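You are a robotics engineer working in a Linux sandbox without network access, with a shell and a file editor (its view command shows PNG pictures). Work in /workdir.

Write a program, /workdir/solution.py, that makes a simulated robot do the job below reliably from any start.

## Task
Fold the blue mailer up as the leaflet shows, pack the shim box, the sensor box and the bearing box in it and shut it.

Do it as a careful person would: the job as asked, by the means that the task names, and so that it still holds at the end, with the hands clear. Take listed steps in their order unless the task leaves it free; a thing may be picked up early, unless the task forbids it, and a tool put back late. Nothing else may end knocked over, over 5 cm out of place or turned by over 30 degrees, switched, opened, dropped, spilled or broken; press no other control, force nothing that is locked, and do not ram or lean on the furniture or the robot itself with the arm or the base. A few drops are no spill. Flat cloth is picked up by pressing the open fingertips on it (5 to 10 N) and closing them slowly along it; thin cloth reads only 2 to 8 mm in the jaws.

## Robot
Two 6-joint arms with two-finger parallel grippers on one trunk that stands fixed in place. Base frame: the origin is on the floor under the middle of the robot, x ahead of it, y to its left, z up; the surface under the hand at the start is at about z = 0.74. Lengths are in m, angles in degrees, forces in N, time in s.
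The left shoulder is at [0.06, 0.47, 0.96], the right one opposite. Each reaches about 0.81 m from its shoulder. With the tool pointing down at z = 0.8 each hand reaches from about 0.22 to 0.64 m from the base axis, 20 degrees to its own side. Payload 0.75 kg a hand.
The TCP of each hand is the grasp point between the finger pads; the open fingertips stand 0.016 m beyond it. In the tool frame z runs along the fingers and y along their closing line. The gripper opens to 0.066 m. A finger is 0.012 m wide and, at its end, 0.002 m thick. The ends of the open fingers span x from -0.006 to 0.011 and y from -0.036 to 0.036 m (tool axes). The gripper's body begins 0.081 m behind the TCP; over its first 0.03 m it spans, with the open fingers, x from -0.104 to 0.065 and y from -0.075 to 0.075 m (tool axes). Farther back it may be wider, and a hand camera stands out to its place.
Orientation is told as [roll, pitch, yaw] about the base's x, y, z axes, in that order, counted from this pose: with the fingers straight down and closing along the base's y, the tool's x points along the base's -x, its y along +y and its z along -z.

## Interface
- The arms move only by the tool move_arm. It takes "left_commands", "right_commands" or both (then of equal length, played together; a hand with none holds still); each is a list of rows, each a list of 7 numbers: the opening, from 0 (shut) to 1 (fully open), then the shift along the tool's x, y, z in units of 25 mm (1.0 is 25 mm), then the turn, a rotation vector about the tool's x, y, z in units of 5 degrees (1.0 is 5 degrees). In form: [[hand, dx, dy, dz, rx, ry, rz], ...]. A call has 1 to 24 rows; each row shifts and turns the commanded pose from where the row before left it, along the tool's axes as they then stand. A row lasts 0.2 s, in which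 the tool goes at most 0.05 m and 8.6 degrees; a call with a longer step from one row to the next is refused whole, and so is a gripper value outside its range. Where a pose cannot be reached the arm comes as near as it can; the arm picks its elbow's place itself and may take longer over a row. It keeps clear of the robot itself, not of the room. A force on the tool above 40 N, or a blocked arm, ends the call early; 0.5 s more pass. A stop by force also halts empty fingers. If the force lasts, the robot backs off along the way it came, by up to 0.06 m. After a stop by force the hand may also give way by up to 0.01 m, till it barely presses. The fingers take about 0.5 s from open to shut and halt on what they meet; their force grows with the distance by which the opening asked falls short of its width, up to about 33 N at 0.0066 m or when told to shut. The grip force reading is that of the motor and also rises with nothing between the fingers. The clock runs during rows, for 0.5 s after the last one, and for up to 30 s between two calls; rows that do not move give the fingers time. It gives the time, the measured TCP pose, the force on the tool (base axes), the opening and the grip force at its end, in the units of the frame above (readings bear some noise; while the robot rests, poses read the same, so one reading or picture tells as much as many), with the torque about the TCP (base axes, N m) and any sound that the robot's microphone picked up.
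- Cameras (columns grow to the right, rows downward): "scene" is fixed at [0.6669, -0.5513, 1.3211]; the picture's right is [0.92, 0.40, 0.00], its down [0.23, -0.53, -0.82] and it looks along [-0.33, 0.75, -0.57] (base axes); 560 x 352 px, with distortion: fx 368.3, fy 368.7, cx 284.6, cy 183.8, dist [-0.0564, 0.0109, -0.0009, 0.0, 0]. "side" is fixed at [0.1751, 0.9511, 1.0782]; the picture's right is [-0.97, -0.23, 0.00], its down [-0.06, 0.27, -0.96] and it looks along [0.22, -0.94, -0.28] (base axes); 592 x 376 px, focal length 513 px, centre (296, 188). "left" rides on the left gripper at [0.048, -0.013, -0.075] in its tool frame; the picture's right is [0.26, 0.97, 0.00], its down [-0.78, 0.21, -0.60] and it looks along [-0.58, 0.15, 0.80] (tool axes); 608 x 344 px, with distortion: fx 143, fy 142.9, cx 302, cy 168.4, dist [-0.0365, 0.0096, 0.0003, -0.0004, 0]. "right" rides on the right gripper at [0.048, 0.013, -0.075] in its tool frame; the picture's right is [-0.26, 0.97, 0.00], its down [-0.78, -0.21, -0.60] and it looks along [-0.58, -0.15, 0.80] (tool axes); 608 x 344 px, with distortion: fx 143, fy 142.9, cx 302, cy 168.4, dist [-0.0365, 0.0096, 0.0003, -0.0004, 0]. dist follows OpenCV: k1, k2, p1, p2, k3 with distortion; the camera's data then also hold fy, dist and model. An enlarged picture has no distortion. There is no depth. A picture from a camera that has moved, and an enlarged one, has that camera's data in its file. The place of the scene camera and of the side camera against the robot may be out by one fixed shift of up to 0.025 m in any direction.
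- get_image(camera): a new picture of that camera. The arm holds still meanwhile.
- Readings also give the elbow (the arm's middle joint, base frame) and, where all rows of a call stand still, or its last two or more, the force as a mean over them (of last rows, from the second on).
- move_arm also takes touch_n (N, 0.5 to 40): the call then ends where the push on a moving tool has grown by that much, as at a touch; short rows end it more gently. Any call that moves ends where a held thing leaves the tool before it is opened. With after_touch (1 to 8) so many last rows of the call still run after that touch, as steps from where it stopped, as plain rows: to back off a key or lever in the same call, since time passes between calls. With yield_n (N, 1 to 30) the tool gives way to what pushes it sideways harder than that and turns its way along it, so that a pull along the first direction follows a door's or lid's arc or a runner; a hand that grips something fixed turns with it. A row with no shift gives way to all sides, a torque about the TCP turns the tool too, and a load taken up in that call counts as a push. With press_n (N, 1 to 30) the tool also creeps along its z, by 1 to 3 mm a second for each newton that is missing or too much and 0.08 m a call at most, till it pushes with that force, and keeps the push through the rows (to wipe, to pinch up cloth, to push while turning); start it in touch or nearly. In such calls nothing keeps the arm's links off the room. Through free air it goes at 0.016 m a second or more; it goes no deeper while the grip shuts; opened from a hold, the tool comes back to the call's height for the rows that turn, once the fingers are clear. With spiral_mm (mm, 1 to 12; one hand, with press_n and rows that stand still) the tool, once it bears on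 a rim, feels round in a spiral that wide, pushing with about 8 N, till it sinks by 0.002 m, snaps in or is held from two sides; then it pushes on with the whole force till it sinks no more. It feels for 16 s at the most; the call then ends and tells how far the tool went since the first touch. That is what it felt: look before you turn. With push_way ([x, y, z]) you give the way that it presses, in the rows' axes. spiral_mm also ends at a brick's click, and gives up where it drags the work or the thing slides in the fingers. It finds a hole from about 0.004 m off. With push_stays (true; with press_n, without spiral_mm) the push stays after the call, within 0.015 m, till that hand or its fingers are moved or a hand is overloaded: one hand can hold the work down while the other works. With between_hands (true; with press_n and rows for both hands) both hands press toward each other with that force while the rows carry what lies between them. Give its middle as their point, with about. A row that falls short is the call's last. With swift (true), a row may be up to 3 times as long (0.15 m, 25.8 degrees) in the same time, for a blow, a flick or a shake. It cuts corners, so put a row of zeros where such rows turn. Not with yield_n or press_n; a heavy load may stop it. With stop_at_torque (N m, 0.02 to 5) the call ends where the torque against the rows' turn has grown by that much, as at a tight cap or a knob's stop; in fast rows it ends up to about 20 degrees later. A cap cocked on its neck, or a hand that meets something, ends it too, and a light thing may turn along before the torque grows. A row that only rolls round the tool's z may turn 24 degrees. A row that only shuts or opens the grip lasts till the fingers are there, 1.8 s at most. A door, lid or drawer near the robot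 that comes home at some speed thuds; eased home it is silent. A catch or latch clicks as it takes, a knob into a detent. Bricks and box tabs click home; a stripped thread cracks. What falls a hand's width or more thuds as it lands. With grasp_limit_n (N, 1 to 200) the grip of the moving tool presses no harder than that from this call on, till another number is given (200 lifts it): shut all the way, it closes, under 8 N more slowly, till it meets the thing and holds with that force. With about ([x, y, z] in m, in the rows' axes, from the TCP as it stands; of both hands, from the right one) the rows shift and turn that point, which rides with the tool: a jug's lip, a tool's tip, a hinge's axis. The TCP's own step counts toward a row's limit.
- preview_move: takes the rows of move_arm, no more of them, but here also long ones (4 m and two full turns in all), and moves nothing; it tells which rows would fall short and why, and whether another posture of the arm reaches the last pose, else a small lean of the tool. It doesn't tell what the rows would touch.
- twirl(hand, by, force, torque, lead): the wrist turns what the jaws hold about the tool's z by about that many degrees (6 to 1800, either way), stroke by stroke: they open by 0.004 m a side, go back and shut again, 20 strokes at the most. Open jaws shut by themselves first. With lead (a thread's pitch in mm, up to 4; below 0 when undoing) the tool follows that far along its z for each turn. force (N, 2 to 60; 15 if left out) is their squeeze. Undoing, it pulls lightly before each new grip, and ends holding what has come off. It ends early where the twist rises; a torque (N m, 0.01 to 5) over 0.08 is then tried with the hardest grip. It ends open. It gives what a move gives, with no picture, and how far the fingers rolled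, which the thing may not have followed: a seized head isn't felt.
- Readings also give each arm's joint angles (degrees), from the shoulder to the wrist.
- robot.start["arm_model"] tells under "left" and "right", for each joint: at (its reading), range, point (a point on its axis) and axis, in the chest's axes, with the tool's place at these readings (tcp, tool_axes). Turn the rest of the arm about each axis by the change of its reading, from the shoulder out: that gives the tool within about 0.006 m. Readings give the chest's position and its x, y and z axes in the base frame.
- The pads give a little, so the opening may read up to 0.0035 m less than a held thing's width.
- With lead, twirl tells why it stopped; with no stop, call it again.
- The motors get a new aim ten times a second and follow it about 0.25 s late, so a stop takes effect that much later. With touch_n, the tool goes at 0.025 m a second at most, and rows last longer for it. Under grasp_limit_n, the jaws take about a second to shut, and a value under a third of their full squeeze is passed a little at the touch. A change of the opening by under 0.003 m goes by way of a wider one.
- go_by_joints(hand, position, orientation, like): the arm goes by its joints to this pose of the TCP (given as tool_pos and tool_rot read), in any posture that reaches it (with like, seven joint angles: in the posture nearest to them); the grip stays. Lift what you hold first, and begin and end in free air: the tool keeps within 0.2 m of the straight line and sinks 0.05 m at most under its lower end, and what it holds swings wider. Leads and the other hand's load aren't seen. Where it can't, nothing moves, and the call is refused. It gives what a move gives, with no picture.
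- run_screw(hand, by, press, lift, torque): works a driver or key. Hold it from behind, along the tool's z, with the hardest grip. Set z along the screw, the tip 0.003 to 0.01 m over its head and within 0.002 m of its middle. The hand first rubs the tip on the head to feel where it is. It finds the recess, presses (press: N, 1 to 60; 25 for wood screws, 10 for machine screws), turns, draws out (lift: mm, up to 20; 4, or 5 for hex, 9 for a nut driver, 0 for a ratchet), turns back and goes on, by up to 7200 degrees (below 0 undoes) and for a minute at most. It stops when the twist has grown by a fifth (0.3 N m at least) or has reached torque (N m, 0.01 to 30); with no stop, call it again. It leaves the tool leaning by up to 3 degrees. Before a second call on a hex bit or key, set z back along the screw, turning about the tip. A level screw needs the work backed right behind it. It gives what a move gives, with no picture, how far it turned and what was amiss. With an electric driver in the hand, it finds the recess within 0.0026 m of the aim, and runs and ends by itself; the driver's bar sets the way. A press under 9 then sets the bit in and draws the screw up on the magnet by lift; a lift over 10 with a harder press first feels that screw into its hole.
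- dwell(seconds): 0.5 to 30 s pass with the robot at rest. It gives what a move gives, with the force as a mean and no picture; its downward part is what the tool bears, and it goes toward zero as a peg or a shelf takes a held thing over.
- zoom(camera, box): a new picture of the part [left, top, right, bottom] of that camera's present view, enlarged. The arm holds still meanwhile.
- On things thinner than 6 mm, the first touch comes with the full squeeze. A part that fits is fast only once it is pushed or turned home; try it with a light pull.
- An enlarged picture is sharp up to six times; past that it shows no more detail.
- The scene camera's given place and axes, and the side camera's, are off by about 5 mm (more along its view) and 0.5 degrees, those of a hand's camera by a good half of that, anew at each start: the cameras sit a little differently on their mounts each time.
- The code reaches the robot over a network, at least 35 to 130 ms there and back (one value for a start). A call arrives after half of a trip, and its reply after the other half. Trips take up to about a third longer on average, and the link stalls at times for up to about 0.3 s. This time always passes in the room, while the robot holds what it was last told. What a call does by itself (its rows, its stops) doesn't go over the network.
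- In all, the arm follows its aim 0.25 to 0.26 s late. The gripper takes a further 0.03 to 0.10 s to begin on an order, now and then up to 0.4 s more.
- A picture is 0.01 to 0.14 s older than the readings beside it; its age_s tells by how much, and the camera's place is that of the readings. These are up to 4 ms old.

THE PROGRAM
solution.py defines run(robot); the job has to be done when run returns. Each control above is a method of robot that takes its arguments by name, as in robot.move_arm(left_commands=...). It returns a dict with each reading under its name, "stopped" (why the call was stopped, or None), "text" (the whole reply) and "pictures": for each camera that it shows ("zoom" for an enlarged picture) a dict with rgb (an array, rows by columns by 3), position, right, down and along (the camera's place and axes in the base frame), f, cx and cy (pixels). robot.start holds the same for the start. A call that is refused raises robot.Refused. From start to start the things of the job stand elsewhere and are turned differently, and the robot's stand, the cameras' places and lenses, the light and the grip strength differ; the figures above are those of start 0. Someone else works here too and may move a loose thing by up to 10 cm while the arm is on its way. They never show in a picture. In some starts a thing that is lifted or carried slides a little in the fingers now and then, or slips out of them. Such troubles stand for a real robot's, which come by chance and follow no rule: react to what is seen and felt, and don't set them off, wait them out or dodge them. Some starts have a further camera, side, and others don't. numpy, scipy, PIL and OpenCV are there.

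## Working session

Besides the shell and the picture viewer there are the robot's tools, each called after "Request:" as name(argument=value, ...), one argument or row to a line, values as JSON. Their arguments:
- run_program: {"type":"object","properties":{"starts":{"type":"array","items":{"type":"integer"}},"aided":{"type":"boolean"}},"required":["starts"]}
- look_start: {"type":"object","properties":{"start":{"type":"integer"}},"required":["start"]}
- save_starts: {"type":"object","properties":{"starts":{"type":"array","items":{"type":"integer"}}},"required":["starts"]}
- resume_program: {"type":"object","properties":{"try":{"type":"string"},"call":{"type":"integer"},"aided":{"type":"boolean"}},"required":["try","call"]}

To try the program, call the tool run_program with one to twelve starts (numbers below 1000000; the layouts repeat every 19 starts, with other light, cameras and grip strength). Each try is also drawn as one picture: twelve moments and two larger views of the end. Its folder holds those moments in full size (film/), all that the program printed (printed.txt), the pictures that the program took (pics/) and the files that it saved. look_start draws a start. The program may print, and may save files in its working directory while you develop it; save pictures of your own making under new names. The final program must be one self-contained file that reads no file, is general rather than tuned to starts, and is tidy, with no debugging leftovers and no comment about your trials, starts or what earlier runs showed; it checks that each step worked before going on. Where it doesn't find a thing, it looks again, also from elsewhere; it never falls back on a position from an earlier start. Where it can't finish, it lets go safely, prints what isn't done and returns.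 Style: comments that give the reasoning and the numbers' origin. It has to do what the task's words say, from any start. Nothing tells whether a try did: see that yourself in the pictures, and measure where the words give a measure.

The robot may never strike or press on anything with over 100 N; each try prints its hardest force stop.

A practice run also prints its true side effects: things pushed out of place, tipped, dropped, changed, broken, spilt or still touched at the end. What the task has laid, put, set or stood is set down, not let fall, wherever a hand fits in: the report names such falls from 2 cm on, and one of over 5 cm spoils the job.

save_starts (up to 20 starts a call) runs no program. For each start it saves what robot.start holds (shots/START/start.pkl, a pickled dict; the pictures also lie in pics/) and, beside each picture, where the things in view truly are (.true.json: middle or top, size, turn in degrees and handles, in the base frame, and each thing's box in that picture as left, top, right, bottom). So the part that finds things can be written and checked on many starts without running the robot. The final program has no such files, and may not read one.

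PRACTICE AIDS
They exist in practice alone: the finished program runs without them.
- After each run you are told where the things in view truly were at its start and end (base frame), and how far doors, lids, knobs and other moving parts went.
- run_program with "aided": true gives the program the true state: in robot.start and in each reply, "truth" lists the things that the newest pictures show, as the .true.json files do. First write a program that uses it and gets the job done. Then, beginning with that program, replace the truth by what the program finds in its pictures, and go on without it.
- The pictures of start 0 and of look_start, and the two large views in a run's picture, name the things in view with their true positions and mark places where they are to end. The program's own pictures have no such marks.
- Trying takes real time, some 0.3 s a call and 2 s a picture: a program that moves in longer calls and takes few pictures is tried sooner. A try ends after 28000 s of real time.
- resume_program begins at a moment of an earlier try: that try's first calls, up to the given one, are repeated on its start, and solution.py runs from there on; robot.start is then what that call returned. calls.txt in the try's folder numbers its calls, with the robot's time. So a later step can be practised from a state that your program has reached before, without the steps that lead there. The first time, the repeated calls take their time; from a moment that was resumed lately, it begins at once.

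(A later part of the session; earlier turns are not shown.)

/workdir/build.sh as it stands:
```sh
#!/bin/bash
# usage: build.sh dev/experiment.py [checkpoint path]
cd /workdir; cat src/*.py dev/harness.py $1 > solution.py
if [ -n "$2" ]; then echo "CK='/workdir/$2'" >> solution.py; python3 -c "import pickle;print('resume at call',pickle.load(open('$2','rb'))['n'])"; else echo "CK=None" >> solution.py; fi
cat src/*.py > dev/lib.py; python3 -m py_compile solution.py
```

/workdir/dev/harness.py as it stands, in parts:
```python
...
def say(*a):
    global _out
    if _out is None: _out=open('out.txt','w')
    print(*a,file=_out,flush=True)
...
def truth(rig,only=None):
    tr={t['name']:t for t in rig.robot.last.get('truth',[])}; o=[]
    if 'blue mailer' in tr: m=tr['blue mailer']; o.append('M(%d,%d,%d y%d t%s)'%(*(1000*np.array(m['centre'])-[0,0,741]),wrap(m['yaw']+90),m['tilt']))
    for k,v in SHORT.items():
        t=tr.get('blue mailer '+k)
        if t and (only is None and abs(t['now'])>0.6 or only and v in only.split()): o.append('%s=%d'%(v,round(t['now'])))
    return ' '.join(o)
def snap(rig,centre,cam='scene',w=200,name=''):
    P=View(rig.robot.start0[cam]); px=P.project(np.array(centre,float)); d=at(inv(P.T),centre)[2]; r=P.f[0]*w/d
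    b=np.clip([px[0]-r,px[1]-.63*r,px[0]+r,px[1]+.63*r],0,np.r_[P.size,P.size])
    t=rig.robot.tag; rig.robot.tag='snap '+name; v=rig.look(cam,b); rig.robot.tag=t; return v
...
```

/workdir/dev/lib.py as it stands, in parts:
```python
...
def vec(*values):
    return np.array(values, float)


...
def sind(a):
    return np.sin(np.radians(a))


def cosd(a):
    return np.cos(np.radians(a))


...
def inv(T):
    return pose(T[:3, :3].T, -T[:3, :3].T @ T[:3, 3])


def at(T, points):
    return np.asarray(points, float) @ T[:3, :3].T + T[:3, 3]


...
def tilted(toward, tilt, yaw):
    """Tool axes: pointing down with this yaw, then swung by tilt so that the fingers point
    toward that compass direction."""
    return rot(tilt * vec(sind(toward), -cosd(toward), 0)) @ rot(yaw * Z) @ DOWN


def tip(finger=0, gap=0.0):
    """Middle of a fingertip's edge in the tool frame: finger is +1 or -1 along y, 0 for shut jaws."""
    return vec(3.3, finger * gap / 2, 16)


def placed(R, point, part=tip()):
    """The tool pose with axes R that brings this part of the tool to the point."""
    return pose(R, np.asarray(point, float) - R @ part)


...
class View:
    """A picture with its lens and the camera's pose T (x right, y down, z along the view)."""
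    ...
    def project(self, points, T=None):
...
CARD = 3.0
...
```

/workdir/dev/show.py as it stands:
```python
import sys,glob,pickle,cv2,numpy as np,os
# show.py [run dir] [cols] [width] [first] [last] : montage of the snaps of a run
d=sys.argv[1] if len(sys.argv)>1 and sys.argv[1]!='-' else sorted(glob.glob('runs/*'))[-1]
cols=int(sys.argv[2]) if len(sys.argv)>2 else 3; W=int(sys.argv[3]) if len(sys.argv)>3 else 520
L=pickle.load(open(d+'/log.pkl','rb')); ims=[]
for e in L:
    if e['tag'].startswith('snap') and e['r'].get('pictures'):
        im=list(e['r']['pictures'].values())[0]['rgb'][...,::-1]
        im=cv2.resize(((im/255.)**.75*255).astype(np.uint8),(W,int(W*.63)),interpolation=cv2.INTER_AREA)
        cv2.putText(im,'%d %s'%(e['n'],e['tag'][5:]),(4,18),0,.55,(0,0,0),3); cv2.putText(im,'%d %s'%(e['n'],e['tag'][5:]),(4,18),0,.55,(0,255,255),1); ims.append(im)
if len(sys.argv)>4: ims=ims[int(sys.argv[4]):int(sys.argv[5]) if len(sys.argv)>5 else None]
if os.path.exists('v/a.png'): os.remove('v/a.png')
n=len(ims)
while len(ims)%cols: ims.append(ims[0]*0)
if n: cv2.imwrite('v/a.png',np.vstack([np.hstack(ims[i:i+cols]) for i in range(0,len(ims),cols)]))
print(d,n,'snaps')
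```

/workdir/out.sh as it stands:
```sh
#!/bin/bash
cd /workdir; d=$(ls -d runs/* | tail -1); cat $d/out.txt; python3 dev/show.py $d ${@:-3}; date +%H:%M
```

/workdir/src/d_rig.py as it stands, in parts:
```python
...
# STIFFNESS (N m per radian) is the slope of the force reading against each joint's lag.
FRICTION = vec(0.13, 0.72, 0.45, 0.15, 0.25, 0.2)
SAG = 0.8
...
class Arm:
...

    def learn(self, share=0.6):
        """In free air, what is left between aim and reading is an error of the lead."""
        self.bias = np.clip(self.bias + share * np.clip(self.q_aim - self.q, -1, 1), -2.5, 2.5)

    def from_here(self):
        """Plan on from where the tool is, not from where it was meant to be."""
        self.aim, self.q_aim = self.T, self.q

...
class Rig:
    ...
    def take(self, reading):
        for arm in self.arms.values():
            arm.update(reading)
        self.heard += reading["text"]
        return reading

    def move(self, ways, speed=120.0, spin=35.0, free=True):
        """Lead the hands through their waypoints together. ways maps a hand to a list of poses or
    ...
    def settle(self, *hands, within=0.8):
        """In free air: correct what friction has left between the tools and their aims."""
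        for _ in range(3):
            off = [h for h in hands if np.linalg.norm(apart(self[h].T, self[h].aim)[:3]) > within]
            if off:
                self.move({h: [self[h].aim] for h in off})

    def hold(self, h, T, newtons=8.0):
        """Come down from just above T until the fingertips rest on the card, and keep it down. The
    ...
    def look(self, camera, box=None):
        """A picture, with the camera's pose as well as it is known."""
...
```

```bash
cd /workdir && cat > dev/x5.py <<'EOF'
def experiment(rig,blank=None):
    B=blank[:3,:3]
    R=B@tilted(90,30,90); P=at(blank,(0,-60,CARD+2.3))
    rig.move({'right':[(placed(R,P+30*Z),66)]}); rig.hold('right',placed(R,P)); say('hold',at(inv(blank)@rig['right'].T,tip()),rig['right'].force)
    h='left'; a=rig[h]; part=tip(1,66)
    def rep(t,only=None): say(t,at(inv(blank)@a.T,part),a.force@B,truth(rig,only))
    def to(x,y,z): return placed(R,at(blank,(x,y,z)),part)
    def close(name):
        c=View(rig.robot.start0[h]); px=c.project(part,a.mount); rig.robot.tag='snap '+name
        rig.look(h,[px[0]-50,px[1]-32,px[0]+50,px[1]+31]); rig.robot.tag=''
    for tilt in (10,30,45,55):
        R=B@tilted(-90,tilt,0); x,y=0,245
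        say('--- tilt',tilt)
        rig.move({h:[to(x,y+5,40),to(x,y+5,8)]}); rig.settle(h); rep('above')
        for z in (3,0,-2): rig.move({h:[to(x,y+5,z)]},20,free=False); rep('down %d'%z)
        for d in (-2,-8): rig.move({h:[to(x,y+d,-1)]},20,free=False); rep('in %d'%d)
        close('tilt %d in'%tilt)
        for z in (1,3,6,12):
            rig.move({h:[to(x,y-8,z)]},20,free=False); rep('up %d'%z)
            if z==6: close('up 6')
        rig.move({h:[to(x,y+15,12)]},30); rep('off')
EOF
./build.sh dev/x5.py runs/010_start3/ck_cal.pkl
```

```text
resume at call 28
```

Request:
resume_program(
  try="010_start3",
  call=28,
  aided=true,
)

```text
start 3: the program ran to its end; ended at 96 s after 70 calls; force stops 0; side effects: spares box is still touched; picture: runs/011_start3/film.png
truly, at the start (base frame, m): blue mailer middle [0.298, 0.039, 0.741], turned -104.0 degrees; shim box middle [0.271, 0.462, 0.748], turned -147.0 degrees; blue mailer inside top [0.301, 0.038, 0.743], turned -104.0 degrees; sensor box middle [0.504, 0.224, 0.748], turned -7.0 degrees; bearing box middle [0.38, -0.288, 0.748], turned 25.0 degrees; blue mailer right back ear middle [0.358, -0.095, 0.741], turned to 0.0 degrees (shut 90.0, open 0.0); blue mailer back wall middle [0.388, 0.016, 0.741], turned to -0.0 degrees (shut 90.0, open 0.0); blue mailer right outer wall middle [0.266, -0.087, 0.741], turned to -0.0 degrees (shut 90.0, open 0.0); blue mailer right wall top middle [0.256, -0.126, 0.741], turned to 0.0 degrees (shut 90.0, open 0.0); blue mailer right lid wing middle [0.449, -0.112, 0.741], turned to 0.0 degrees (shut 90.0, open 0.0); blue mailer lid middle [0.476, -0.006, 0.741], turned to -0.0 degrees (shut 90.0, open 0.0); blue mailer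 left inner wall middle [0.349, 0.242, 0.741], turned to 0.0 degrees (shut 90.0, open 0.0); blue mailer right inner wall middle [0.246, -0.164, 0.741], turned to 0.0 degrees (shut 90.0, open 0.0); blue mailer right front ear middle [0.18, -0.05, 0.741], turned to -0.0 degrees (shut 90.0, open 0.0); blue mailer left wall top middle [0.339, 0.204, 0.741], turned to 0.0 degrees (shut 90.0, open 0.0); blue mailer front wall middle [0.208, 0.062, 0.741], turned to -0.0 degrees (shut 90.0, open 0.0)
truly, at the end (base frame, m): blue mailer middle [0.297, 0.038, 0.741], turned -104.0 degrees; shim box middle [0.271, 0.462, 0.748], turned -147.0 degrees; blue mailer inside top [0.301, 0.037, 0.743], turned -104.0 degrees; sensor box middle [0.504, 0.224, 0.748], turned -7.0 degrees; bearing box middle [0.38, -0.288, 0.748], turned 25.0 degrees; blue mailer left inner wall middle [0.348, 0.24, 0.743], turned to 1.1 degrees (shut 90.0, open 0.0); blue mailer right outer wall middle [0.265, -0.088, 0.741], turned to 0.0 degrees (shut 90.0, open 0.0); blue mailer left wall top middle [0.339, 0.202, 0.742], turned to 1.0 degrees (shut 90.0, open 0.0); blue mailer right back ear middle [0.358, -0.096, 0.741], turned to 0.0 degrees (shut 90.0, open 0.0); blue mailer right wall top middle [0.255, -0.127, 0.742], turned to -0.0 degrees (shut 90.0, open 0.0); blue mailer right front ear middle [0.18, -0.052, 0.742], turned to 0.0 degrees (shut 90.0, open 0.0); blue mailer back wall middle [0.387, 0.015, 0.741], turned to 0.0 degrees (shut 90.0, open 0.0); blue mailer front wall middle [0.207, 0.06, 0.742], turned to 0.0 degrees (shut 90.0, open 0.0); blue mailer left outer wall middle [0.329, 0.164, 0.741], turned to -0.0 degrees (shut 90.0, open 0.0); blue mailer right inner wall middle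 [0.246, -0.165, 0.742], turned to -0.0 degrees (shut 90.0, open 0.0); blue mailer left back ear middle [0.414, 0.127, 0.742], turned to 0.0 degrees (shut 90.0, open 0.0)
truly, parts that move: blue mailer right back ear turns from 90 (shut) to 0 (open) degrees: 0 at the start, 0 to 0 on the way, 0 at the end; blue mailer back wall turns from 90 (shut) to 0 (open) degrees: -0 at the start, -0 to -0 on the way, 0 at the end; blue mailer right outer wall turns from 90 (shut) to 0 (open) degrees: -0 at the start, -0 to -0 on the way, 0 at the end; blue mailer right wall top turns from 90 (shut) to 0 (open) degrees: 0 at the start, 0 to 0 on the way, -0 at the end; blue mailer right lid wing turns from 90 (shut) to 0 (open) degrees: 0 at the start, 0 to 0 on the way, 0 at the end; blue mailer lid turns from 90 (shut) to 0 (open) degrees: -0 at the start, -0 to -0 on the way, 0 at the end; blue mailer left inner wall turns from 90 (shut) to 0 (open) degrees: 0 at the start, 0 to 1.6 on the way, 1.1 at the end; blue mailer right inner wall turns from 90 (shut) to 0 (open) degrees: 0 at the start, 0 to 0 on the way, -0 at the end
```

```bash
cd /workdir && ./out.sh 4
```

```text
hold [  0.1 -58.7   5.8] [1.9 3.9 9. ]
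--- tilt 10
above [ -1.7 249.5   5.4] [ 4.  -2.3  0. ] M(298,39,0 y-14 t0)
down 3 [  0.9 250.4   5.2] [ 1.1 -1.6  2.4] M(298,39,0 y-14 t0)
down 0 [  1.  250.8   2.6] [ 0.9 -0.1  3.8] M(298,39,0 y-14 t0)
down -2 [  0.8 250.8   0.6] [0.7 0.4 2.6] M(298,39,0 y-14 t0)
in -2 [  2.8 245.    2.3] [-5.3  2.2  1.8] M(298,39,0 y-14 t0)
in -8 [  4.  243.4   2.6] [-5.   4.8  2.9] M(298,39,0 y-14 t0)
up 1 [  4.1 239.2   5.5] [-0.1 -0.1 -7. ] M(298,39,0 y-14 t0)
up 3 [  3.9 237.5   6.9] [-0.8  0.6 -6.2] M(298,38,0 y-14 t0)
up 6 [  4.1 237.1  10. ] [ 1.7 -0.1 -6.6] M(298,38,0 y-14 t0)
up 12 [  5.  236.5  16.5] [ 2.5 -1.9 -5.8] M(298,38,0 y-14 t0)
off [  1.4 261.1  15. ] [ 6.7 -2.2 -4.6] M(298,38,0 y-14 t0)
--- tilt 30
above [ -0.8 250.    7.1] [-4.9  0.9  2.6] M(297,38,0 y-14 t0)
down 3 [ -0.6 249.9   2.8] [-4.9  0.9  3.1] M(297,38,0 y-14 t0)
down 0 [  0.7 250.7   1.4] [-6.9  2.2  9.1] M(297,38,0 y-14 t0)
down -2 [  0.8 251.    1.2] [-12.7   4.9  17.5] M(297,38,0 y-14 t0)
in -2 [  5.9 242.9   2.7] [-3.3  2.   1.4] M(297,38,0 y-14 t0)
in -8 [  8.3 242.6   1.7] [-6.4  4.9  6. ] M(297,38,0 y-14 t0)
up 1 [  9.3 242.5   3.3] [ 4.8  3.9 -6.1] M(297,38,0 y-14 t0)
up 3 [  9.9 242.5   6.2] [ 6.7  2.8 -5.8] M(297,38,0 y-14 t0) Lout=1
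up 6 [  5.  235.2   8.5] [ 3.2 -0.8 -5.8] M(297,38,0 y-14 t0)
up 12 [  6.1 234.5  15.6] [ 5.  -1.1 -6.6] M(297,38,0 y-14 t0)
off [  2.9 258.4  15.1] [ 7.2 -2.  -6. ] M(297,38,0 y-14 t0)
--- tilt 45
above [  0.1 249.9   5.3] [ 4.2  0.7 -4.7] M(297,38,0 y-14 t0)
down 3 [ -0.6 250.4   5. ] [-3.6 -1.1  0.8] M(297,38,0 y-14 t0)
down 0 [ -1.4 250.3   3. ] [-4.4  0.4  3.4] M(297,38,0 y-14 t0)
down -2 [ -1.2 250.4   2. ] [-6.3  0.4  9. ] M(297,38,0 y-14 t0)
in -2 [ -0.4 243.3   3.4] [ 6.4  0.3 -6. ] M(297,38,0 y-14 t0)
in -8 [ -0.  242.8   2.9] [ 5.   2.9 -6.4] M(297,38,0 y-14 t0)
up 1 [ -0.9 242.6   5. ] [ 3.2  2.8 -6.5] M(297,38,0 y-14 t0) Lout=1
up 3 [ -1.2 242.4   6.7] [ 6.7  1.6 -6.3] M(297,38,0 y-14 t0) Lout=2
up 6 [ -1.3 242.4   9.7] [ 5.4  2.4 -7.1] M(297,38,0 y-14 t0) Lout=2 Ltop=1 Lin=1
up 12 [ -1.5 242.   14.5] [ 4.9  1.8 -7.4] M(297,38,0 y-14 t0) Lout=3 Ltop=2 Lin=2
off [ -0.6 260.5  17.7] [-2.4 -1.3 -0.7] M(297,38,0 y-14 t0) Ltop=1 Lin=1
--- tilt 55
above [  0.2 250.    7.3] [-4.1 -1.   3.7] M(297,38,0 y-14 t0) Ltop=1 Lin=1
down 3 [ -1.1 250.2   2.8] [-3.9 -0.6  3.7] M(297,38,0 y-14 t0) Ltop=1 Lin=1
down 0 [ -0.7 250.4   1.8] [-6.3  1.2 10.3] M(297,38,0 y-14 t0) Ltop=1 Lin=1
down -2 [ -0.7 250.6   1.7] [-7.4  1.4 12.3] M(297,38,0 y-14 t0) Ltop=1 Lin=1
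in -2 [ -0.5 250.    2.2] [1.6 5.6 1.5] M(297,38,0 y-14 t0) Ltop=1 Lin=1
in -8 [  1.1 244.8   2.6] [ 3.   2.1 -2.5] M(297,38,0 y-14 t0) Ltop=1 Lin=1
up 1 [ -2.1 237.8   2.4] [ 6.3  1.1 -4.8] M(297,38,0 y-14 t0) Lout=1 Ltop=1 Lin=1
up 3 [ -4.  237.1   3.3] [ 4.2 -0.  -7.5] M(297,38,0 y-14 t0) Lout=1 Ltop=1 Lin=1
up 6 [ -4.2 237.1   5.9] [ 1.7 -0.2 -7.8] M(297,38,0 y-14 t0) Lout=2 Ltop=1 Lin=1
up 12 [ -4.1 236.9  11.2] [ 4.8 -0.2 -7.1] M(297,38,0 y-14 t0) Lout=4 Ltop=2 Lin=1
off [ -2.2 260.3  11.7] [-4.2 -1.1  3.8] M(297,38,0 y-14 t0) Ltop=1 Lin=1
runs/011_start3 8 snaps
05:31
```

View /workdir/v/a.png

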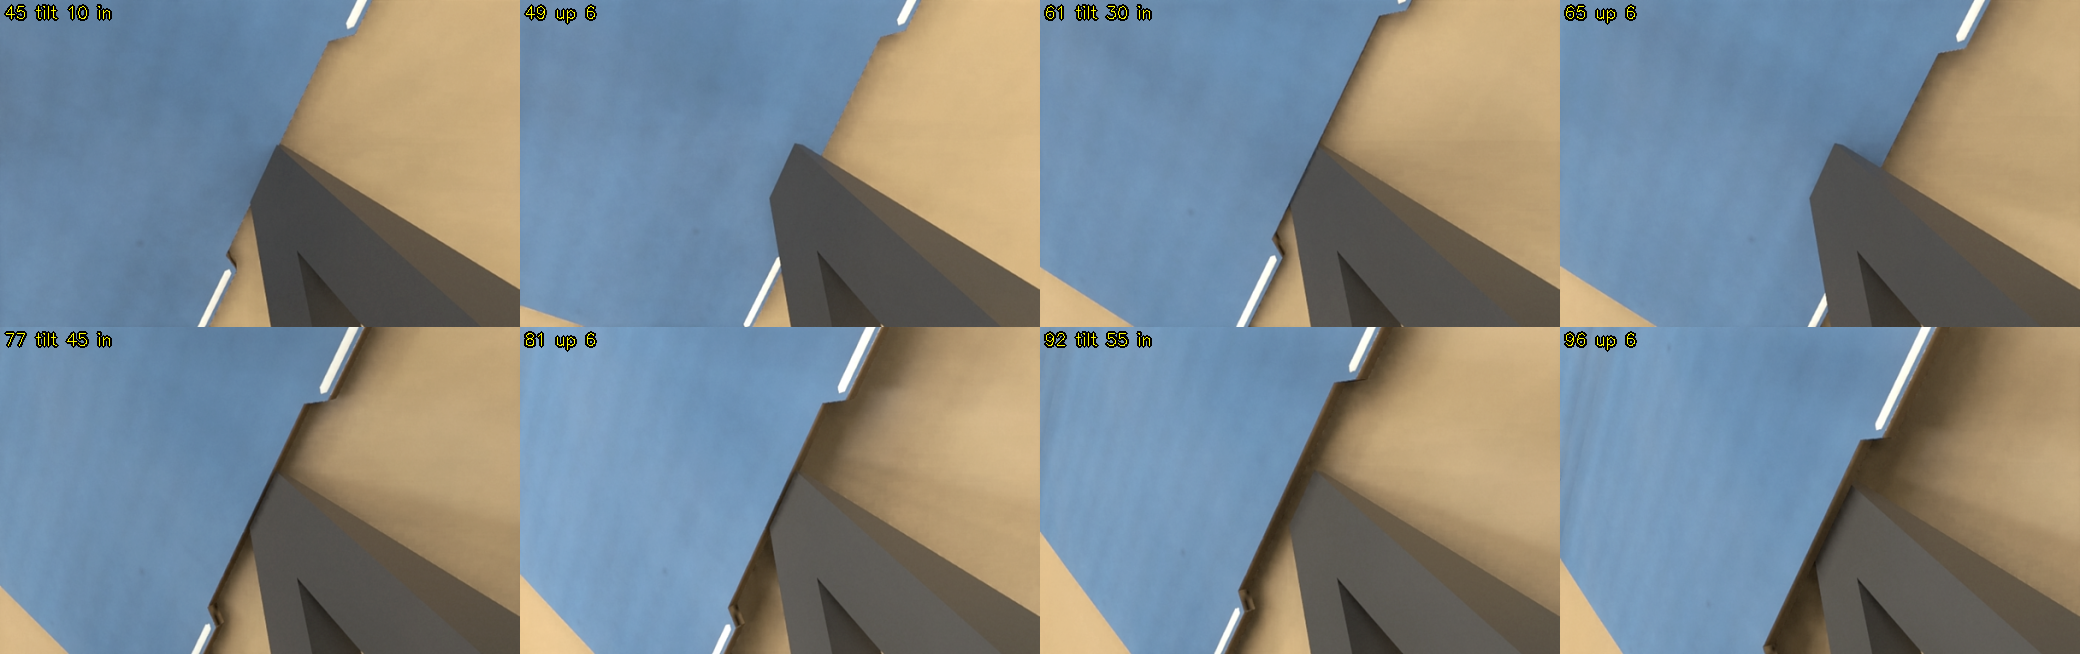

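```bash
cd /workdir && python3 - <<'EOF'
s=open('src/d_rig.py').read()
s=s.replace('''        self.bias = np.clip(self.bias + share * np.clip(self.q_aim - self.q, -1, 1), -2.5, 2.5)
''','''        self.bias = np.clip(self.bias + share * np.clip(self.q_aim - self.q, -1, 1), -2.5, 2.5)
        self.q_aim = self.q
''').replace("def learn(self, share=0.6)","def learn(self, share=0.4)").replace("FRICTION = vec(0.13, 0.72, 0.45, 0.15, 0.25, 0.2)","FRICTION = vec(0.13, 0.65, 0.42, 0.15, 0.22, 0.2)")
open('src/d_rig.py','w').write(s)
EOF
cat > dev/x4.py <<'EOF'
def experiment(rig,blank=None):
    B=blank[:3,:3]
    R=B@tilted(90,30,90); P=at(blank,(0,-60,CARD+2.3))
    rig.move({'right':[(placed(R,P+30*Z),66)]}); rig.hold('right',placed(R,P)); say('hold',at(inv(blank)@rig['right'].T,tip()),rig['right'].force)
    h='left'; a=rig[h]; R=B@tilted(-90,50,0); part=tip(1,66)
    def rep(t,only=None): say(t,at(inv(blank)@a.T,part),truth(rig,only))
    def to(x,y,z): return placed(R,at(blank,(x,y,z)),part)
    def arc(x,y0,r,a0,a1): return [to(x,y0+r*cosd(t)+2*sind(t),1.5+r*sind(t)-2*cosd(t)) for t in np.linspace(a0,a1,int(abs(a1-a0)/10)+2)]
    def lift(x,y,r):
        rig.move({h:[to(x,y+5,40),to(x,y+5,8)]},80); rep('above')
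        rig.move({h:[to(x,y+5,-0.5)]},20,free=False); rep('down')
        z=at(inv(blank)@a.T,part)[2]; a.from_here(); a.push=B@vec(0,-2.5,-2.5)
        rig.move({h:[to(x,y-3,z)]*2},20); rep('in')
        a.push=B@vec(0,-2,0)
        rig.move({h:[to(x,y-3-r*(1-cosd(t)),z+r*sind(t)) for t in (5,10,15,20)]},20); rep('up')
        a.push=np.zeros(3); a.from_here()
        rig.move({h:[to(x,y+6,r*sind(20)),to(x,y+6,6)]},30); rep('back')
        rig.move({h:[to(x,y+6,1),to(x,y-12,1.5),to(x,y-14,12)]},30); rep('under')
    lift(88,142.5,52)
    snap(rig,at(blank,(60,120,30)),'side',120)
    last=25
    for ang in (45,70,90,110,130,150):
        rig.move({h:arc(88,90,42,last,ang)},60); rep('ear to %d'%ang,'Lbe')
        last=max(15,ang-70); rig.move({h:arc(88,90,42,ang,last)},60); rep('  free','Lbe')
        if ang in (90,130):
            for t in (3,10): rig.take(rig.robot.dwell(seconds=t)); rep('  +%ds'%t,'Lbe')
    snap(rig,at(blank,(60,120,30)),'side',120)
    rig.move({h:[to(88,170,90),to(0,256,60)]})
    lift(0,245,72)
    rig.move({h:[to(0,225,20),to(0,200,22),to(0,160,24)]},40); rep('side')
    snap(rig,at(blank,(0,120,30)),'side',150)
    last=25
    for ang in (60,90,110,130):
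        rig.move({h:arc(0,93,62,last,ang)},60); rep('side to %d'%ang)
        last=max(15,ang-70); rig.move({h:arc(0,93,62,ang,last)},60); rep('  free')
    snap(rig,at(blank,(0,120,30)),'side',150)
    for t in (10,30): rig.take(rig.robot.dwell(seconds=t)); rep('  +%ds'%t)
EOF
./build.sh dev/x4.py runs/010_start3/ck_cal.pkl
```

```text
resume at call 28
```

Request:
resume_program(
  try="010_start3",
  call=28,
  aided=true,
)

```text
start 3: the program ran to its end; ended at 126 s after 39 calls; force stops 1, the hardest at 40 N; side effects: spares box is still touched; picture: runs/012_start3/film.png
truly, at the start (base frame, m): blue mailer middle [0.298, 0.039, 0.741], turned -104.0 degrees; shim box middle [0.271, 0.462, 0.748], turned -147.0 degrees; blue mailer inside top [0.301, 0.038, 0.743], turned -104.0 degrees; sensor box middle [0.504, 0.224, 0.748], turned -7.0 degrees; bearing box middle [0.38, -0.288, 0.748], turned 25.0 degrees; blue mailer right back ear middle [0.358, -0.095, 0.741], turned to 0.0 degrees (shut 90.0, open 0.0); blue mailer back wall middle [0.388, 0.016, 0.741], turned to -0.0 degrees (shut 90.0, open 0.0); blue mailer right outer wall middle [0.266, -0.087, 0.741], turned to -0.0 degrees (shut 90.0, open 0.0); blue mailer right wall top middle [0.256, -0.126, 0.741], turned to 0.0 degrees (shut 90.0, open 0.0); blue mailer right lid wing middle [0.449, -0.112, 0.741], turned to 0.0 degrees (shut 90.0, open 0.0); blue mailer lid middle [0.476, -0.006, 0.741], turned to -0.0 degrees (shut 90.0, open 0.0); blue mailer left inner wall middle [0.349, 0.242, 0.741], turned to 0.0 degrees (shut 90.0, open 0.0); blue mailer right inner wall middle [0.246, -0.164, 0.741], turned to 0.0 degrees (shut 90.0, open 0.0); blue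 mailer right front ear middle [0.18, -0.05, 0.741], turned to -0.0 degrees (shut 90.0, open 0.0); blue mailer left wall top middle [0.339, 0.204, 0.741], turned to 0.0 degrees (shut 90.0, open 0.0); blue mailer front wall middle [0.208, 0.062, 0.741], turned to -0.0 degrees (shut 90.0, open 0.0)
truly, at the end (base frame, m): blue mailer middle [0.303, 0.011, 0.741], turned -107.0 degrees; shim box middle [0.271, 0.462, 0.748], turned -147.0 degrees; blue mailer inside top [0.307, 0.01, 0.743], turned -107.0 degrees; sensor box middle [0.504, 0.224, 0.748], turned -7.0 degrees; bearing box middle [0.38, -0.288, 0.748], turned 25.0 degrees; blue mailer left inner wall middle [0.365, 0.211, 0.742], turned to 0.5 degrees (shut 90.0, open 0.0); blue mailer left wall top middle [0.354, 0.174, 0.742], turned to 0.4 degrees (shut 90.0, open 0.0); blue mailer right outer wall middle [0.264, -0.113, 0.742], turned to 0.2 degrees (shut 90.0, open 0.0); blue mailer front wall middle [0.215, 0.039, 0.742], turned to 0.3 degrees (shut 90.0, open 0.0); blue mailer back wall middle [0.392, -0.016, 0.742], turned to 0.1 degrees (shut 90.0, open 0.0); blue mailer right front ear middle [0.181, -0.071, 0.742], turned to 0.7 degrees (shut 90.0, open 0.0); blue mailer right back ear middle [0.356, -0.126, 0.742], turned to 0.7 degrees (shut 90.0, open 0.0); blue mailer left outer wall middle [0.342, 0.136, 0.741], turned to -0.0 degrees (shut 90.0, open 0.0); blue mailer right wall top middle [0.252, -0.151, 0.742], turned to 0.0 degrees (shut 90.0, open 0.0); blue mailer left front ear middle [0.25, 0.149, 0.742], turned to 0.2 degrees (shut 90.0, open 0.0); blue mailer left back ear middle [0.419, 0.075, 0.766], turned to 76.8 degrees (shut 90.0, open 0.0)
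truly, parts that move: blue mailer right back ear turns from 90 (shut) to 0 (open) degrees: 0 at the start, 0 to 0.7 on the way, 0.7 at the end; blue mailer back wall turns from 90 (shut) to 0 (open) degrees: -0 at the start, -0 to 1.3 on the way, 0.1 at the end; blue mailer right outer wall turns from 90 (shut) to 0 (open) degrees: -0 at the start, -0 to 0.2 on the way, 0.2 at the end; blue mailer right wall top turns from 90 (shut) to 0 (open) degrees: 0 at the start, 0 to 0 on the way, 0 at the end; blue mailer right lid wing turns from 90 (shut) to 0 (open) degrees: 0 at the start, 0 to 0 on the way, 0 at the end; blue mailer lid turns from 90 (shut) to 0 (open) degrees: -0 at the start, -0 to -0 on the way, -0 at the end; blue mailer left inner wall turns from 90 (shut) to 0 (open) degrees: 0 at the start, 0 to 7.2 on the way, 0.5 at the end; blue mailer right inner wall turns from 90 (shut) to 0 (open) degrees: 0 at the start, 0 to 0 on the way, -0 at the end
```

```bash
cd /workdir && ./out.sh 2
```

```text
hold [  0.3 -57.9   5.6] [ 0.5 -0.2  8.7]
above [ 88.9 147.4   6.2] M(299,40,0 y-14 t0)
down [ 89.9 145.9   2.1] M(299,40,0 y-14 t0)
in [ 90.4 145.4   1.9] M(299,40,0 y-14 t0)
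up [ 88.3 140.9  16.3] M(299,40,0 y-14 t0) Lbe=15
back [ 87.1 149.9   5.5] M(299,40,0 y-14 t0)
under [ 91.8 142.    6.4] M(299,40,0 y-15 t0) Lbe=4
ear to 45 [ 93.2 134.8  28.3] M(299,40,0 y-15 t0) Lbe=30
  free [ 93.9 140.8  10.7] M(300,40,0 y-15 t0) Lbe=9
ear to 70 [ 95.3 110.8  49.9] M(301,39,0 y-16 t0) Lbe=64
  free [ 92.8 140.6   7.9] M(300,39,0 y-16 t0) Lbe=6
ear to 90 [90.9 83.1 55.4] M(301,39,0 y-16 t0) Lbe=96
  free [ 92.1 139.6  11.3] M(300,39,0 y-16 t0) Lbe=10
  +3s [ 90.2 139.8   9.6] M(300,39,0 y-16 t0) Lbe=8
  +10s [ 89.5 140.    8.3] M(300,39,0 y-15 t0) Lbe=7
ear to 110 [78.8 64.1 39.3] M(301,39,0 y-16 t0) Lbe=124
  free [ 76.1 112.1  23.7] M(301,39,0 y-16 t0) Lbe=62
ear to 130 [81.3 60.5 31.8] M(301,39,0 y-16 t0) Lbe=135
  free [ 81.1 106.9  34.9] M(301,39,0 y-16 t0) Lbe=69
  +3s [ 80.5 107.1  34.4] M(301,39,0 y-16 t0) Lbe=69
  +10s [ 79.  107.5  33.1] M(301,39,0 y-16 t0) Lbe=69
ear to 150 [86.1 53.3 24. ] M(301,39,0 y-16 t0) Lbe=151
  free [84.5 96.  39.4] M(301,39,0 y-16 t0) Lbe=81
above [  2.7 248.3   9.6] M(301,39,0 y-16 t0)
down [  0.7 249.2   1.8] M(301,39,0 y-16 t0)
in [  0.9 245.6   2.3] M(301,39,0 y-16 t0)
up [  0.6 242.2  25.6] M(301,39,0 y-16 t0) Lout=2 Ltop=7 Lin=7
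back [  1.7 249.6   5.7] M(301,39,0 y-16 t0)
under [  2.2 244.7  10.4] M(301,39,0 y-16 t0) Lout=1 Ltop=2 Lin=2
   [67] TEXT stops so far: 1, the hardest at 40 N
   [67] TEXT stopped in row 10 (right hand): the force on the tool passed its limit at 40 N (the readings are from after the stop); the commanded pose is now the measured one
Traceback (most recent call last):
  File "solution.py", line 611, in run
    try: experiment(rig,**state)
         ~~~~~~~~~~^^^^^^^^^^^^^
  File "solution.py", line 644, in experiment
    rig.move({h:[to(0,225,20),to(0,200,22),to(0,160,24)]},40); rep('side')
    ~~~~~~~~^^^^^^^^^^^^^^^^^^^^^^^^^^^^^^^^^^^^^^^^^^^^^^^^^
  File "solution.py", line 469, in move
    raise GiveUp("a move was stopped: %s" % reading["stopped"])
<run_path>.GiveUp: a move was stopped: stopped in row 10 (right hand): the force on the tool passed its limit at 40 N (the readings are from after the stop); the commanded pose is now the measured one

runs/012_start3 2 snaps
05:36
```

```bash
cd /workdir && cat > dev/x4.py <<'EOF'
def experiment(rig,blank=None):
    B=blank[:3,:3]
    R=B@tilted(90,30,90); P=at(blank,(0,-60,CARD+2.3))
    rig.move({'right':[(placed(R,P+30*Z),66)]}); rig.hold('right',placed(R,P)); say('hold',at(inv(blank)@rig['right'].T,tip()),rig['right'].force)
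    h='left'; a=rig[h]; part=tip(1,66)
    def ang(n):
        t={t['name']:t for t in rig.robot.last['truth']}.get('blue mailer '+n); return t['now'] if t else np.nan
    def rep(t,only=None): say(t,at(inv(blank)@a.T,part),'ear',ang('left back ear'),truth(rig,'x'))
    def to(x,y,z,t=50): return placed(B@tilted(-90,t,0),at(blank,(x,y,z)),part)
    def pol(x,y0,r,th,off=0,t=50): return to(x,y0+r*cosd(th)+off*sind(th),1.5+r*sind(th)-off*cosd(th),t)
    x,y0,L=88,90,52.5
    snap(rig,at(blank,(88,120,10)),'side',40)
    under=False
    for top,wait in ((30,0),(30,10),(50,0),(70,0),(70,10),(90,0),(90,10),(110,0),(110,10),(130,0),(130,20),(150,0),(150,20),(165,0),(165,20)):
        now=ang('left back ear')
        if now<5:
            y=y0+L
            rig.move({h:[to(x,y+8,40),to(x,y+5,8)]},80)
            rig.move({h:[to(x,y+5,-0.5)]},20,free=False)
            z=at(inv(blank)@a.T,part)[2]; a.from_here(); a.push=B@vec(0,-2.5,-2)
            rig.move({h:[to(x,y-4,z)]*2},20); rep('  in')
            for th in np.arange(10,top+1,10):
                a.push=B@vec(0,-1.5*cosd(th),-1.5*sind(th))
                rig.move({h:[pol(x,y0,L-3,th,0,50-0.4*th)]},30)
            rep('edge to %d'%top); t=50-0.4*top; off=0
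        else:
            t=50; off=2
            rig.move({h:[pol(x,y0,L+12,max(now-15,8)),pol(x,y0,L+8,max(now-15,0),0),pol(x,y0,L-10,max(now-15,0),0)]},60)
            rig.move({h:[pol(x,y0,L-10,th,2,50 if th<90 else 50-0.5*(th-90)) for th in np.linspace(max(now-15,5),top,10)]},60); rep('under to %d'%top)
            t=50 if top<90 else 50-0.5*(top-90)
        if wait: rig.take(rig.robot.dwell(seconds=wait)); rep('  held %d'%wait)
        a.push=np.zeros(3); a.from_here()
        if off: rig.move({h:[pol(x,y0,L-10,th,2,50) for th in np.linspace(top-20,max(top-100,15),5)]+[pol(x,y0,L+12,max(top-100,15))]},60)
        else: rig.move({h:[pol(x,y0,L+10,top,0,t)]},40)
        rep('  FREE'); rig.take(rig.robot.dwell(seconds=4)); rep('  +4s')
        if not off: rig.move({h:[pol(x,y0,L+15,th,0,50) for th in np.linspace(top,25,3)]},100)
    snap(rig,at(blank,(88,120,10)),'side',80)
    rig.take(rig.robot.dwell(seconds=30)); rep('  +30s')
EOF
./build.sh dev/x4.py runs/010_start3/ck_cal.pkl
```

```text
resume at call 28
```

Request:
resume_program(
  try="010_start3",
  call=28,
  aided=true,
)

```text
start 3: the program ran to its end; ended at 381 s after 112 calls; force stops 0; side effects: spares box is still touched; picture: runs/013_start3/film.png
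truly, at the start (base frame, m): blue mailer middle [0.298, 0.039, 0.741], turned -104.0 degrees; shim box middle [0.271, 0.462, 0.748], turned -147.0 degrees; blue mailer inside top [0.301, 0.038, 0.743], turned -104.0 degrees; sensor box middle [0.504, 0.224, 0.748], turned -7.0 degrees; bearing box middle [0.38, -0.288, 0.748], turned 25.0 degrees; blue mailer right back ear middle [0.358, -0.095, 0.741], turned to 0.0 degrees (shut 90.0, open 0.0); blue mailer back wall middle [0.388, 0.016, 0.741], turned to -0.0 degrees (shut 90.0, open 0.0); blue mailer right outer wall middle [0.266, -0.087, 0.741], turned to -0.0 degrees (shut 90.0, open 0.0); blue mailer right wall top middle [0.256, -0.126, 0.741], turned to 0.0 degrees (shut 90.0, open 0.0); blue mailer right lid wing middle [0.449, -0.112, 0.741], turned to 0.0 degrees (shut 90.0, open 0.0); blue mailer lid middle [0.476, -0.006, 0.741], turned to -0.0 degrees (shut 90.0, open 0.0); blue mailer left inner wall middle [0.349, 0.242, 0.741], turned to 0.0 degrees (shut 90.0, open 0.0); blue mailer right inner wall middle [0.246, -0.164, 0.741], turned to 0.0 degrees (shut 90.0, open 0.0); blue mailer right front ear middle [0.18, -0.05, 0.741], turned to -0.0 degrees (shut 90.0, open 0.0); blue mailer left wall top middle [0.339, 0.204, 0.741], turned to 0.0 degrees (shut 90.0, open 0.0); blue mailer front wall middle [0.208, 0.062, 0.741], turned to -0.0 degrees (shut 90.0, open 0.0)
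truly, at the end (base frame, m): blue mailer middle [0.299, 0.04, 0.741], turned -104.0 degrees; shim box middle [0.271, 0.462, 0.748], turned -147.0 degrees; blue mailer inside top [0.302, 0.039, 0.743], turned -104.0 degrees; sensor box middle [0.504, 0.224, 0.748], turned -7.0 degrees; bearing box middle [0.38, -0.288, 0.748], turned 25.0 degrees; blue mailer right outer wall middle [0.266, -0.086, 0.742], turned to 0.0 degrees (shut 90.0, open 0.0); blue mailer left back ear middle [0.409, 0.101, 0.767], turned to 97.0 degrees (shut 90.0, open 0.0); blue mailer right back ear middle [0.359, -0.094, 0.742], turned to 0.0 degrees (shut 90.0, open 0.0); blue mailer right wall top middle [0.256, -0.124, 0.742], turned to -0.0 degrees (shut 90.0, open 0.0); blue mailer right front ear middle [0.181, -0.049, 0.742], turned to 0.0 degrees (shut 90.0, open 0.0); blue mailer back wall middle [0.389, 0.017, 0.741], turned to 0.0 degrees (shut 90.0, open 0.0); blue mailer front wall middle [0.209, 0.063, 0.742], turned to 0.0 degrees (shut 90.0, open 0.0); blue mailer left outer wall middle [0.331, 0.166, 0.741], turned to -0.0 degrees (shut 90.0, open 0.0); blue mailer left lid wing middle [0.504, 0.1, 0.742], turned to 0.0 degrees (shut 90.0, open 0.0); blue mailer left wall top middle [0.341, 0.205, 0.741], turned to -0.0 degrees (shut 90.0, open 0.0); blue mailer right inner wall middle [0.246, -0.162, 0.742], turned to -0.0 degrees (shut 90.0, open 0.0)
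truly, parts that move: blue mailer right back ear turns from 90 (shut) to 0 (open) degrees: 0 at the start, 0 to 0 on the way, 0 at the end; blue mailer back wall turns from 90 (shut) to 0 (open) degrees: -0 at the start, -0 to -0 on the way, 0 at the end; blue mailer right outer wall turns from 90 (shut) to 0 (open) degrees: -0 at the start, -0 to -0 on the way, 0 at the end; blue mailer right wall top turns from 90 (shut) to 0 (open) degrees: 0 at the start, 0 to 0 on the way, -0 at the end; blue mailer right lid wing turns from 90 (shut) to 0 (open) degrees: 0 at the start, 0 to 0 on the way, 0 at the end; blue mailer lid turns from 90 (shut) to 0 (open) degrees: -0 at the start, -0 to -0 on the way, -0 at the end; blue mailer left inner wall turns from 90 (shut) to 0 (open) degrees: 0 at the start, 0 to 0 on the way, 0 at the end; blue mailer right inner wall turns from 90 (shut) to 0 (open) degrees: 0 at the start, 0 to 0 on the way, -0 at the end
```

```bash
cd /workdir && ./out.sh 2
```

```text
hold [  0.3 -57.9   5.6] [ 0.5 -0.2  8.7]
  in [ 90.4 145.2   2. ] ear 0.0 M(299,40,0 y-14 t0)
edge to 30 [ 84.5 130.2  22.6] ear 0.0 M(299,40,0 y-14 t0)
  FREE [ 83.8 145.1  29.6] ear 0.0 M(299,40,0 y-14 t0)
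  +4s [ 83.7 145.3  30.4] ear 0.0 M(299,40,0 y-14 t0)
  in [ 91.2 145.2   2.1] ear 0.0 M(299,40,0 y-14 t0)
edge to 30 [ 85.9 131.1  24. ] ear 0.0 M(298,40,0 y-14 t0)
  held 10 [ 88.6 130.6  26.8] ear 0.0 M(298,40,0 y-14 t0)
  FREE [ 85.9 145.5  29.8] ear 0.0 M(298,40,0 y-14 t0)
  +4s [ 85.5 145.7  30.6] ear 0.0 M(298,40,0 y-14 t0)
  in [ 90.4 143.7   2.6] ear 0.0 M(298,40,0 y-14 t0)
edge to 50 [ 85.  120.1  36. ] ear 0.2 M(299,40,0 y-14 t0)
  FREE [ 86.1 131.8  46.6] ear 0.2 M(299,40,0 y-14 t0)
  +4s [ 85.5 132.2  47.2] ear 0.2 M(299,40,0 y-14 t0)
  in [ 91.7 144.6   2.4] ear 0.2 M(299,40,0 y-14 t0)
edge to 70 [ 84.4 107.   45. ] ear 4.5 M(299,40,0 y-14 t0)
  FREE [ 87.4 112.9  58.8] ear 4.5 M(299,40,0 y-14 t0)
  +4s [ 88.3 112.4  60. ] ear 4.5 M(299,40,0 y-14 t0)
  in [ 91.8 144.3   2.5] ear 4.5 M(299,40,0 y-14 t0)
edge to 70 [ 85.9 109.8  44.8] ear 67.8 M(298,40,0 y-14 t0)
  held 10 [ 86.8 109.1  44.8] ear 68.3 M(299,40,0 y-14 t0)
  FREE [ 85.3 113.9  55.8] ear 38.1 M(299,40,0 y-14 t0)
  +4s [ 85.  113.8  56.6] ear 38.1 M(299,40,0 y-14 t0)
under to 90 [89.6 95.  42. ] ear 85.6 M(299,40,0 y-14 t0)
  FREE [ 87.6 150.8  17.4] ear 41.9 M(299,40,0 y-14 t0)
  +4s [ 87.1 150.9  18.1] ear 41.9 M(299,40,0 y-14 t0)
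under to 90 [87.9 95.6 41. ] ear 84.6 M(298,40,0 y-14 t0)
  held 10 [89.  94.4 42.9] ear 86.6 M(299,40,0 y-14 t0)
  FREE [ 87.5 152.4  18. ] ear 49.7 M(299,40,0 y-14 t0)
  +4s [ 87.1 152.3  18.5] ear 49.7 M(299,40,0 y-14 t0)
under to 110 [88.  78.6 40. ] ear 109.7 M(299,40,0 y-14 t0)
  FREE [ 84.9 151.8  18.1] ear 54.4 M(299,40,0 y-14 t0)
  +4s [ 84.5 151.9  18.8] ear 54.4 M(299,40,0 y-14 t0)
under to 110 [88.9 79.6 40.6] ear 108.2 M(299,40,0 y-14 t0)
  held 10 [90.3 79.  42.5] ear 108.0 M(299,40,0 y-14 t0)
  FREE [ 87.5 151.6  17.4] ear 62.5 M(299,40,0 y-14 t0)
  +4s [ 87.  151.6  18. ] ear 62.5 M(299,40,0 y-14 t0)
under to 130 [87.7 65.2 35.3] ear 129.2 M(299,40,0 y-14 t0)
  FREE [ 86.4 145.3  33.2] ear 67.4 M(299,40,0 y-14 t0)
  +4s [ 85.7 145.6  33.7] ear 67.4 M(299,40,0 y-14 t0)
under to 130 [87.9 65.2 36.7] ear 128.0 M(299,40,0 y-14 t0)
  held 20 [89.4 63.7 36.3] ear 129.8 M(299,40,0 y-14 t0)
  FREE [ 86.6 145.2  32.2] ear 76.1 M(299,40,0 y-14 t0)
  +4s [ 85.9 145.3  32.7] ear 76.1 M(299,40,0 y-14 t0)
under to 150 [87.4 54.8 24.4] ear 149.6 M(299,40,0 y-14 t0)
  FREE [ 87.5 129.8  49.4] ear 82.0 M(299,40,0 y-14 t0)
  +4s [ 86.3 130.   50. ] ear 82.0 M(299,40,0 y-14 t0)
under to 150 [88. 55. 25.] ear 148.9 M(299,40,0 y-14 t0)
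  held 20 [88.3 54.5 23.4] ear 150.9 M(299,40,0 y-14 t0)
  FREE [ 86.8 131.2  48.4] ear 88.8 M(299,40,0 y-14 t0)
  +4s [ 86.3 131.3  49. ] ear 88.8 M(299,40,0 y-14 t0)
under to 165 [86.1 51.  14.4] ear 164.0 M(299,40,0 y-14 t0)
  FREE [ 86.2 116.2  56.8] ear 93.0 M(299,40,0 y-14 t0)
  +4s [ 85.6 116.7  57.9] ear 93.0 M(299,40,0 y-14 t0)
under to 165 [87.8 51.1 15.1] ear 163.0 M(299,40,0 y-14 t0)
  held 20 [88.1 50.7 13.7] ear 165.0 M(299,40,0 y-14 t0)
  FREE [ 86.9 117.2  58.8] ear 97.0 M(299,40,0 y-14 t0)
  +4s [ 86.4 117.6  59.2] ear 97.0 M(299,40,0 y-14 t0)
  +30s [ 86.5 118.   62.4] ear 97.0 M(299,40,0 y-14 t0)
runs/013_start3 2 snaps
05:49
```

```bash
cd /workdir
python3 - <<'EOF'
import cv2,glob,numpy as np
fs=['runs/003_start0/pics/038_zoom.png','runs/003_start0/pics/040_zoom.png','runs/003_start0/pics/043_zoom.png']+sorted(glob.glob('runs/013_start3/pics/*zoom.png'))[-1:]+['runs/013_start3/film/06_'+glob.glob('runs/013_start3/film/06_*')[0].split('06_')[1],'runs/002_start1/pics/001_zoom.png']
ims=[cv2.resize(((cv2.imread(f)/255.)**.6*255).astype(np.uint8),(660,420)) for f in fs]
cv2.imwrite('v/a.png',np.vstack([np.hstack(ims[:3]),np.hstack(ims[3:])]))
EOF
```

```text
(no output)
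```

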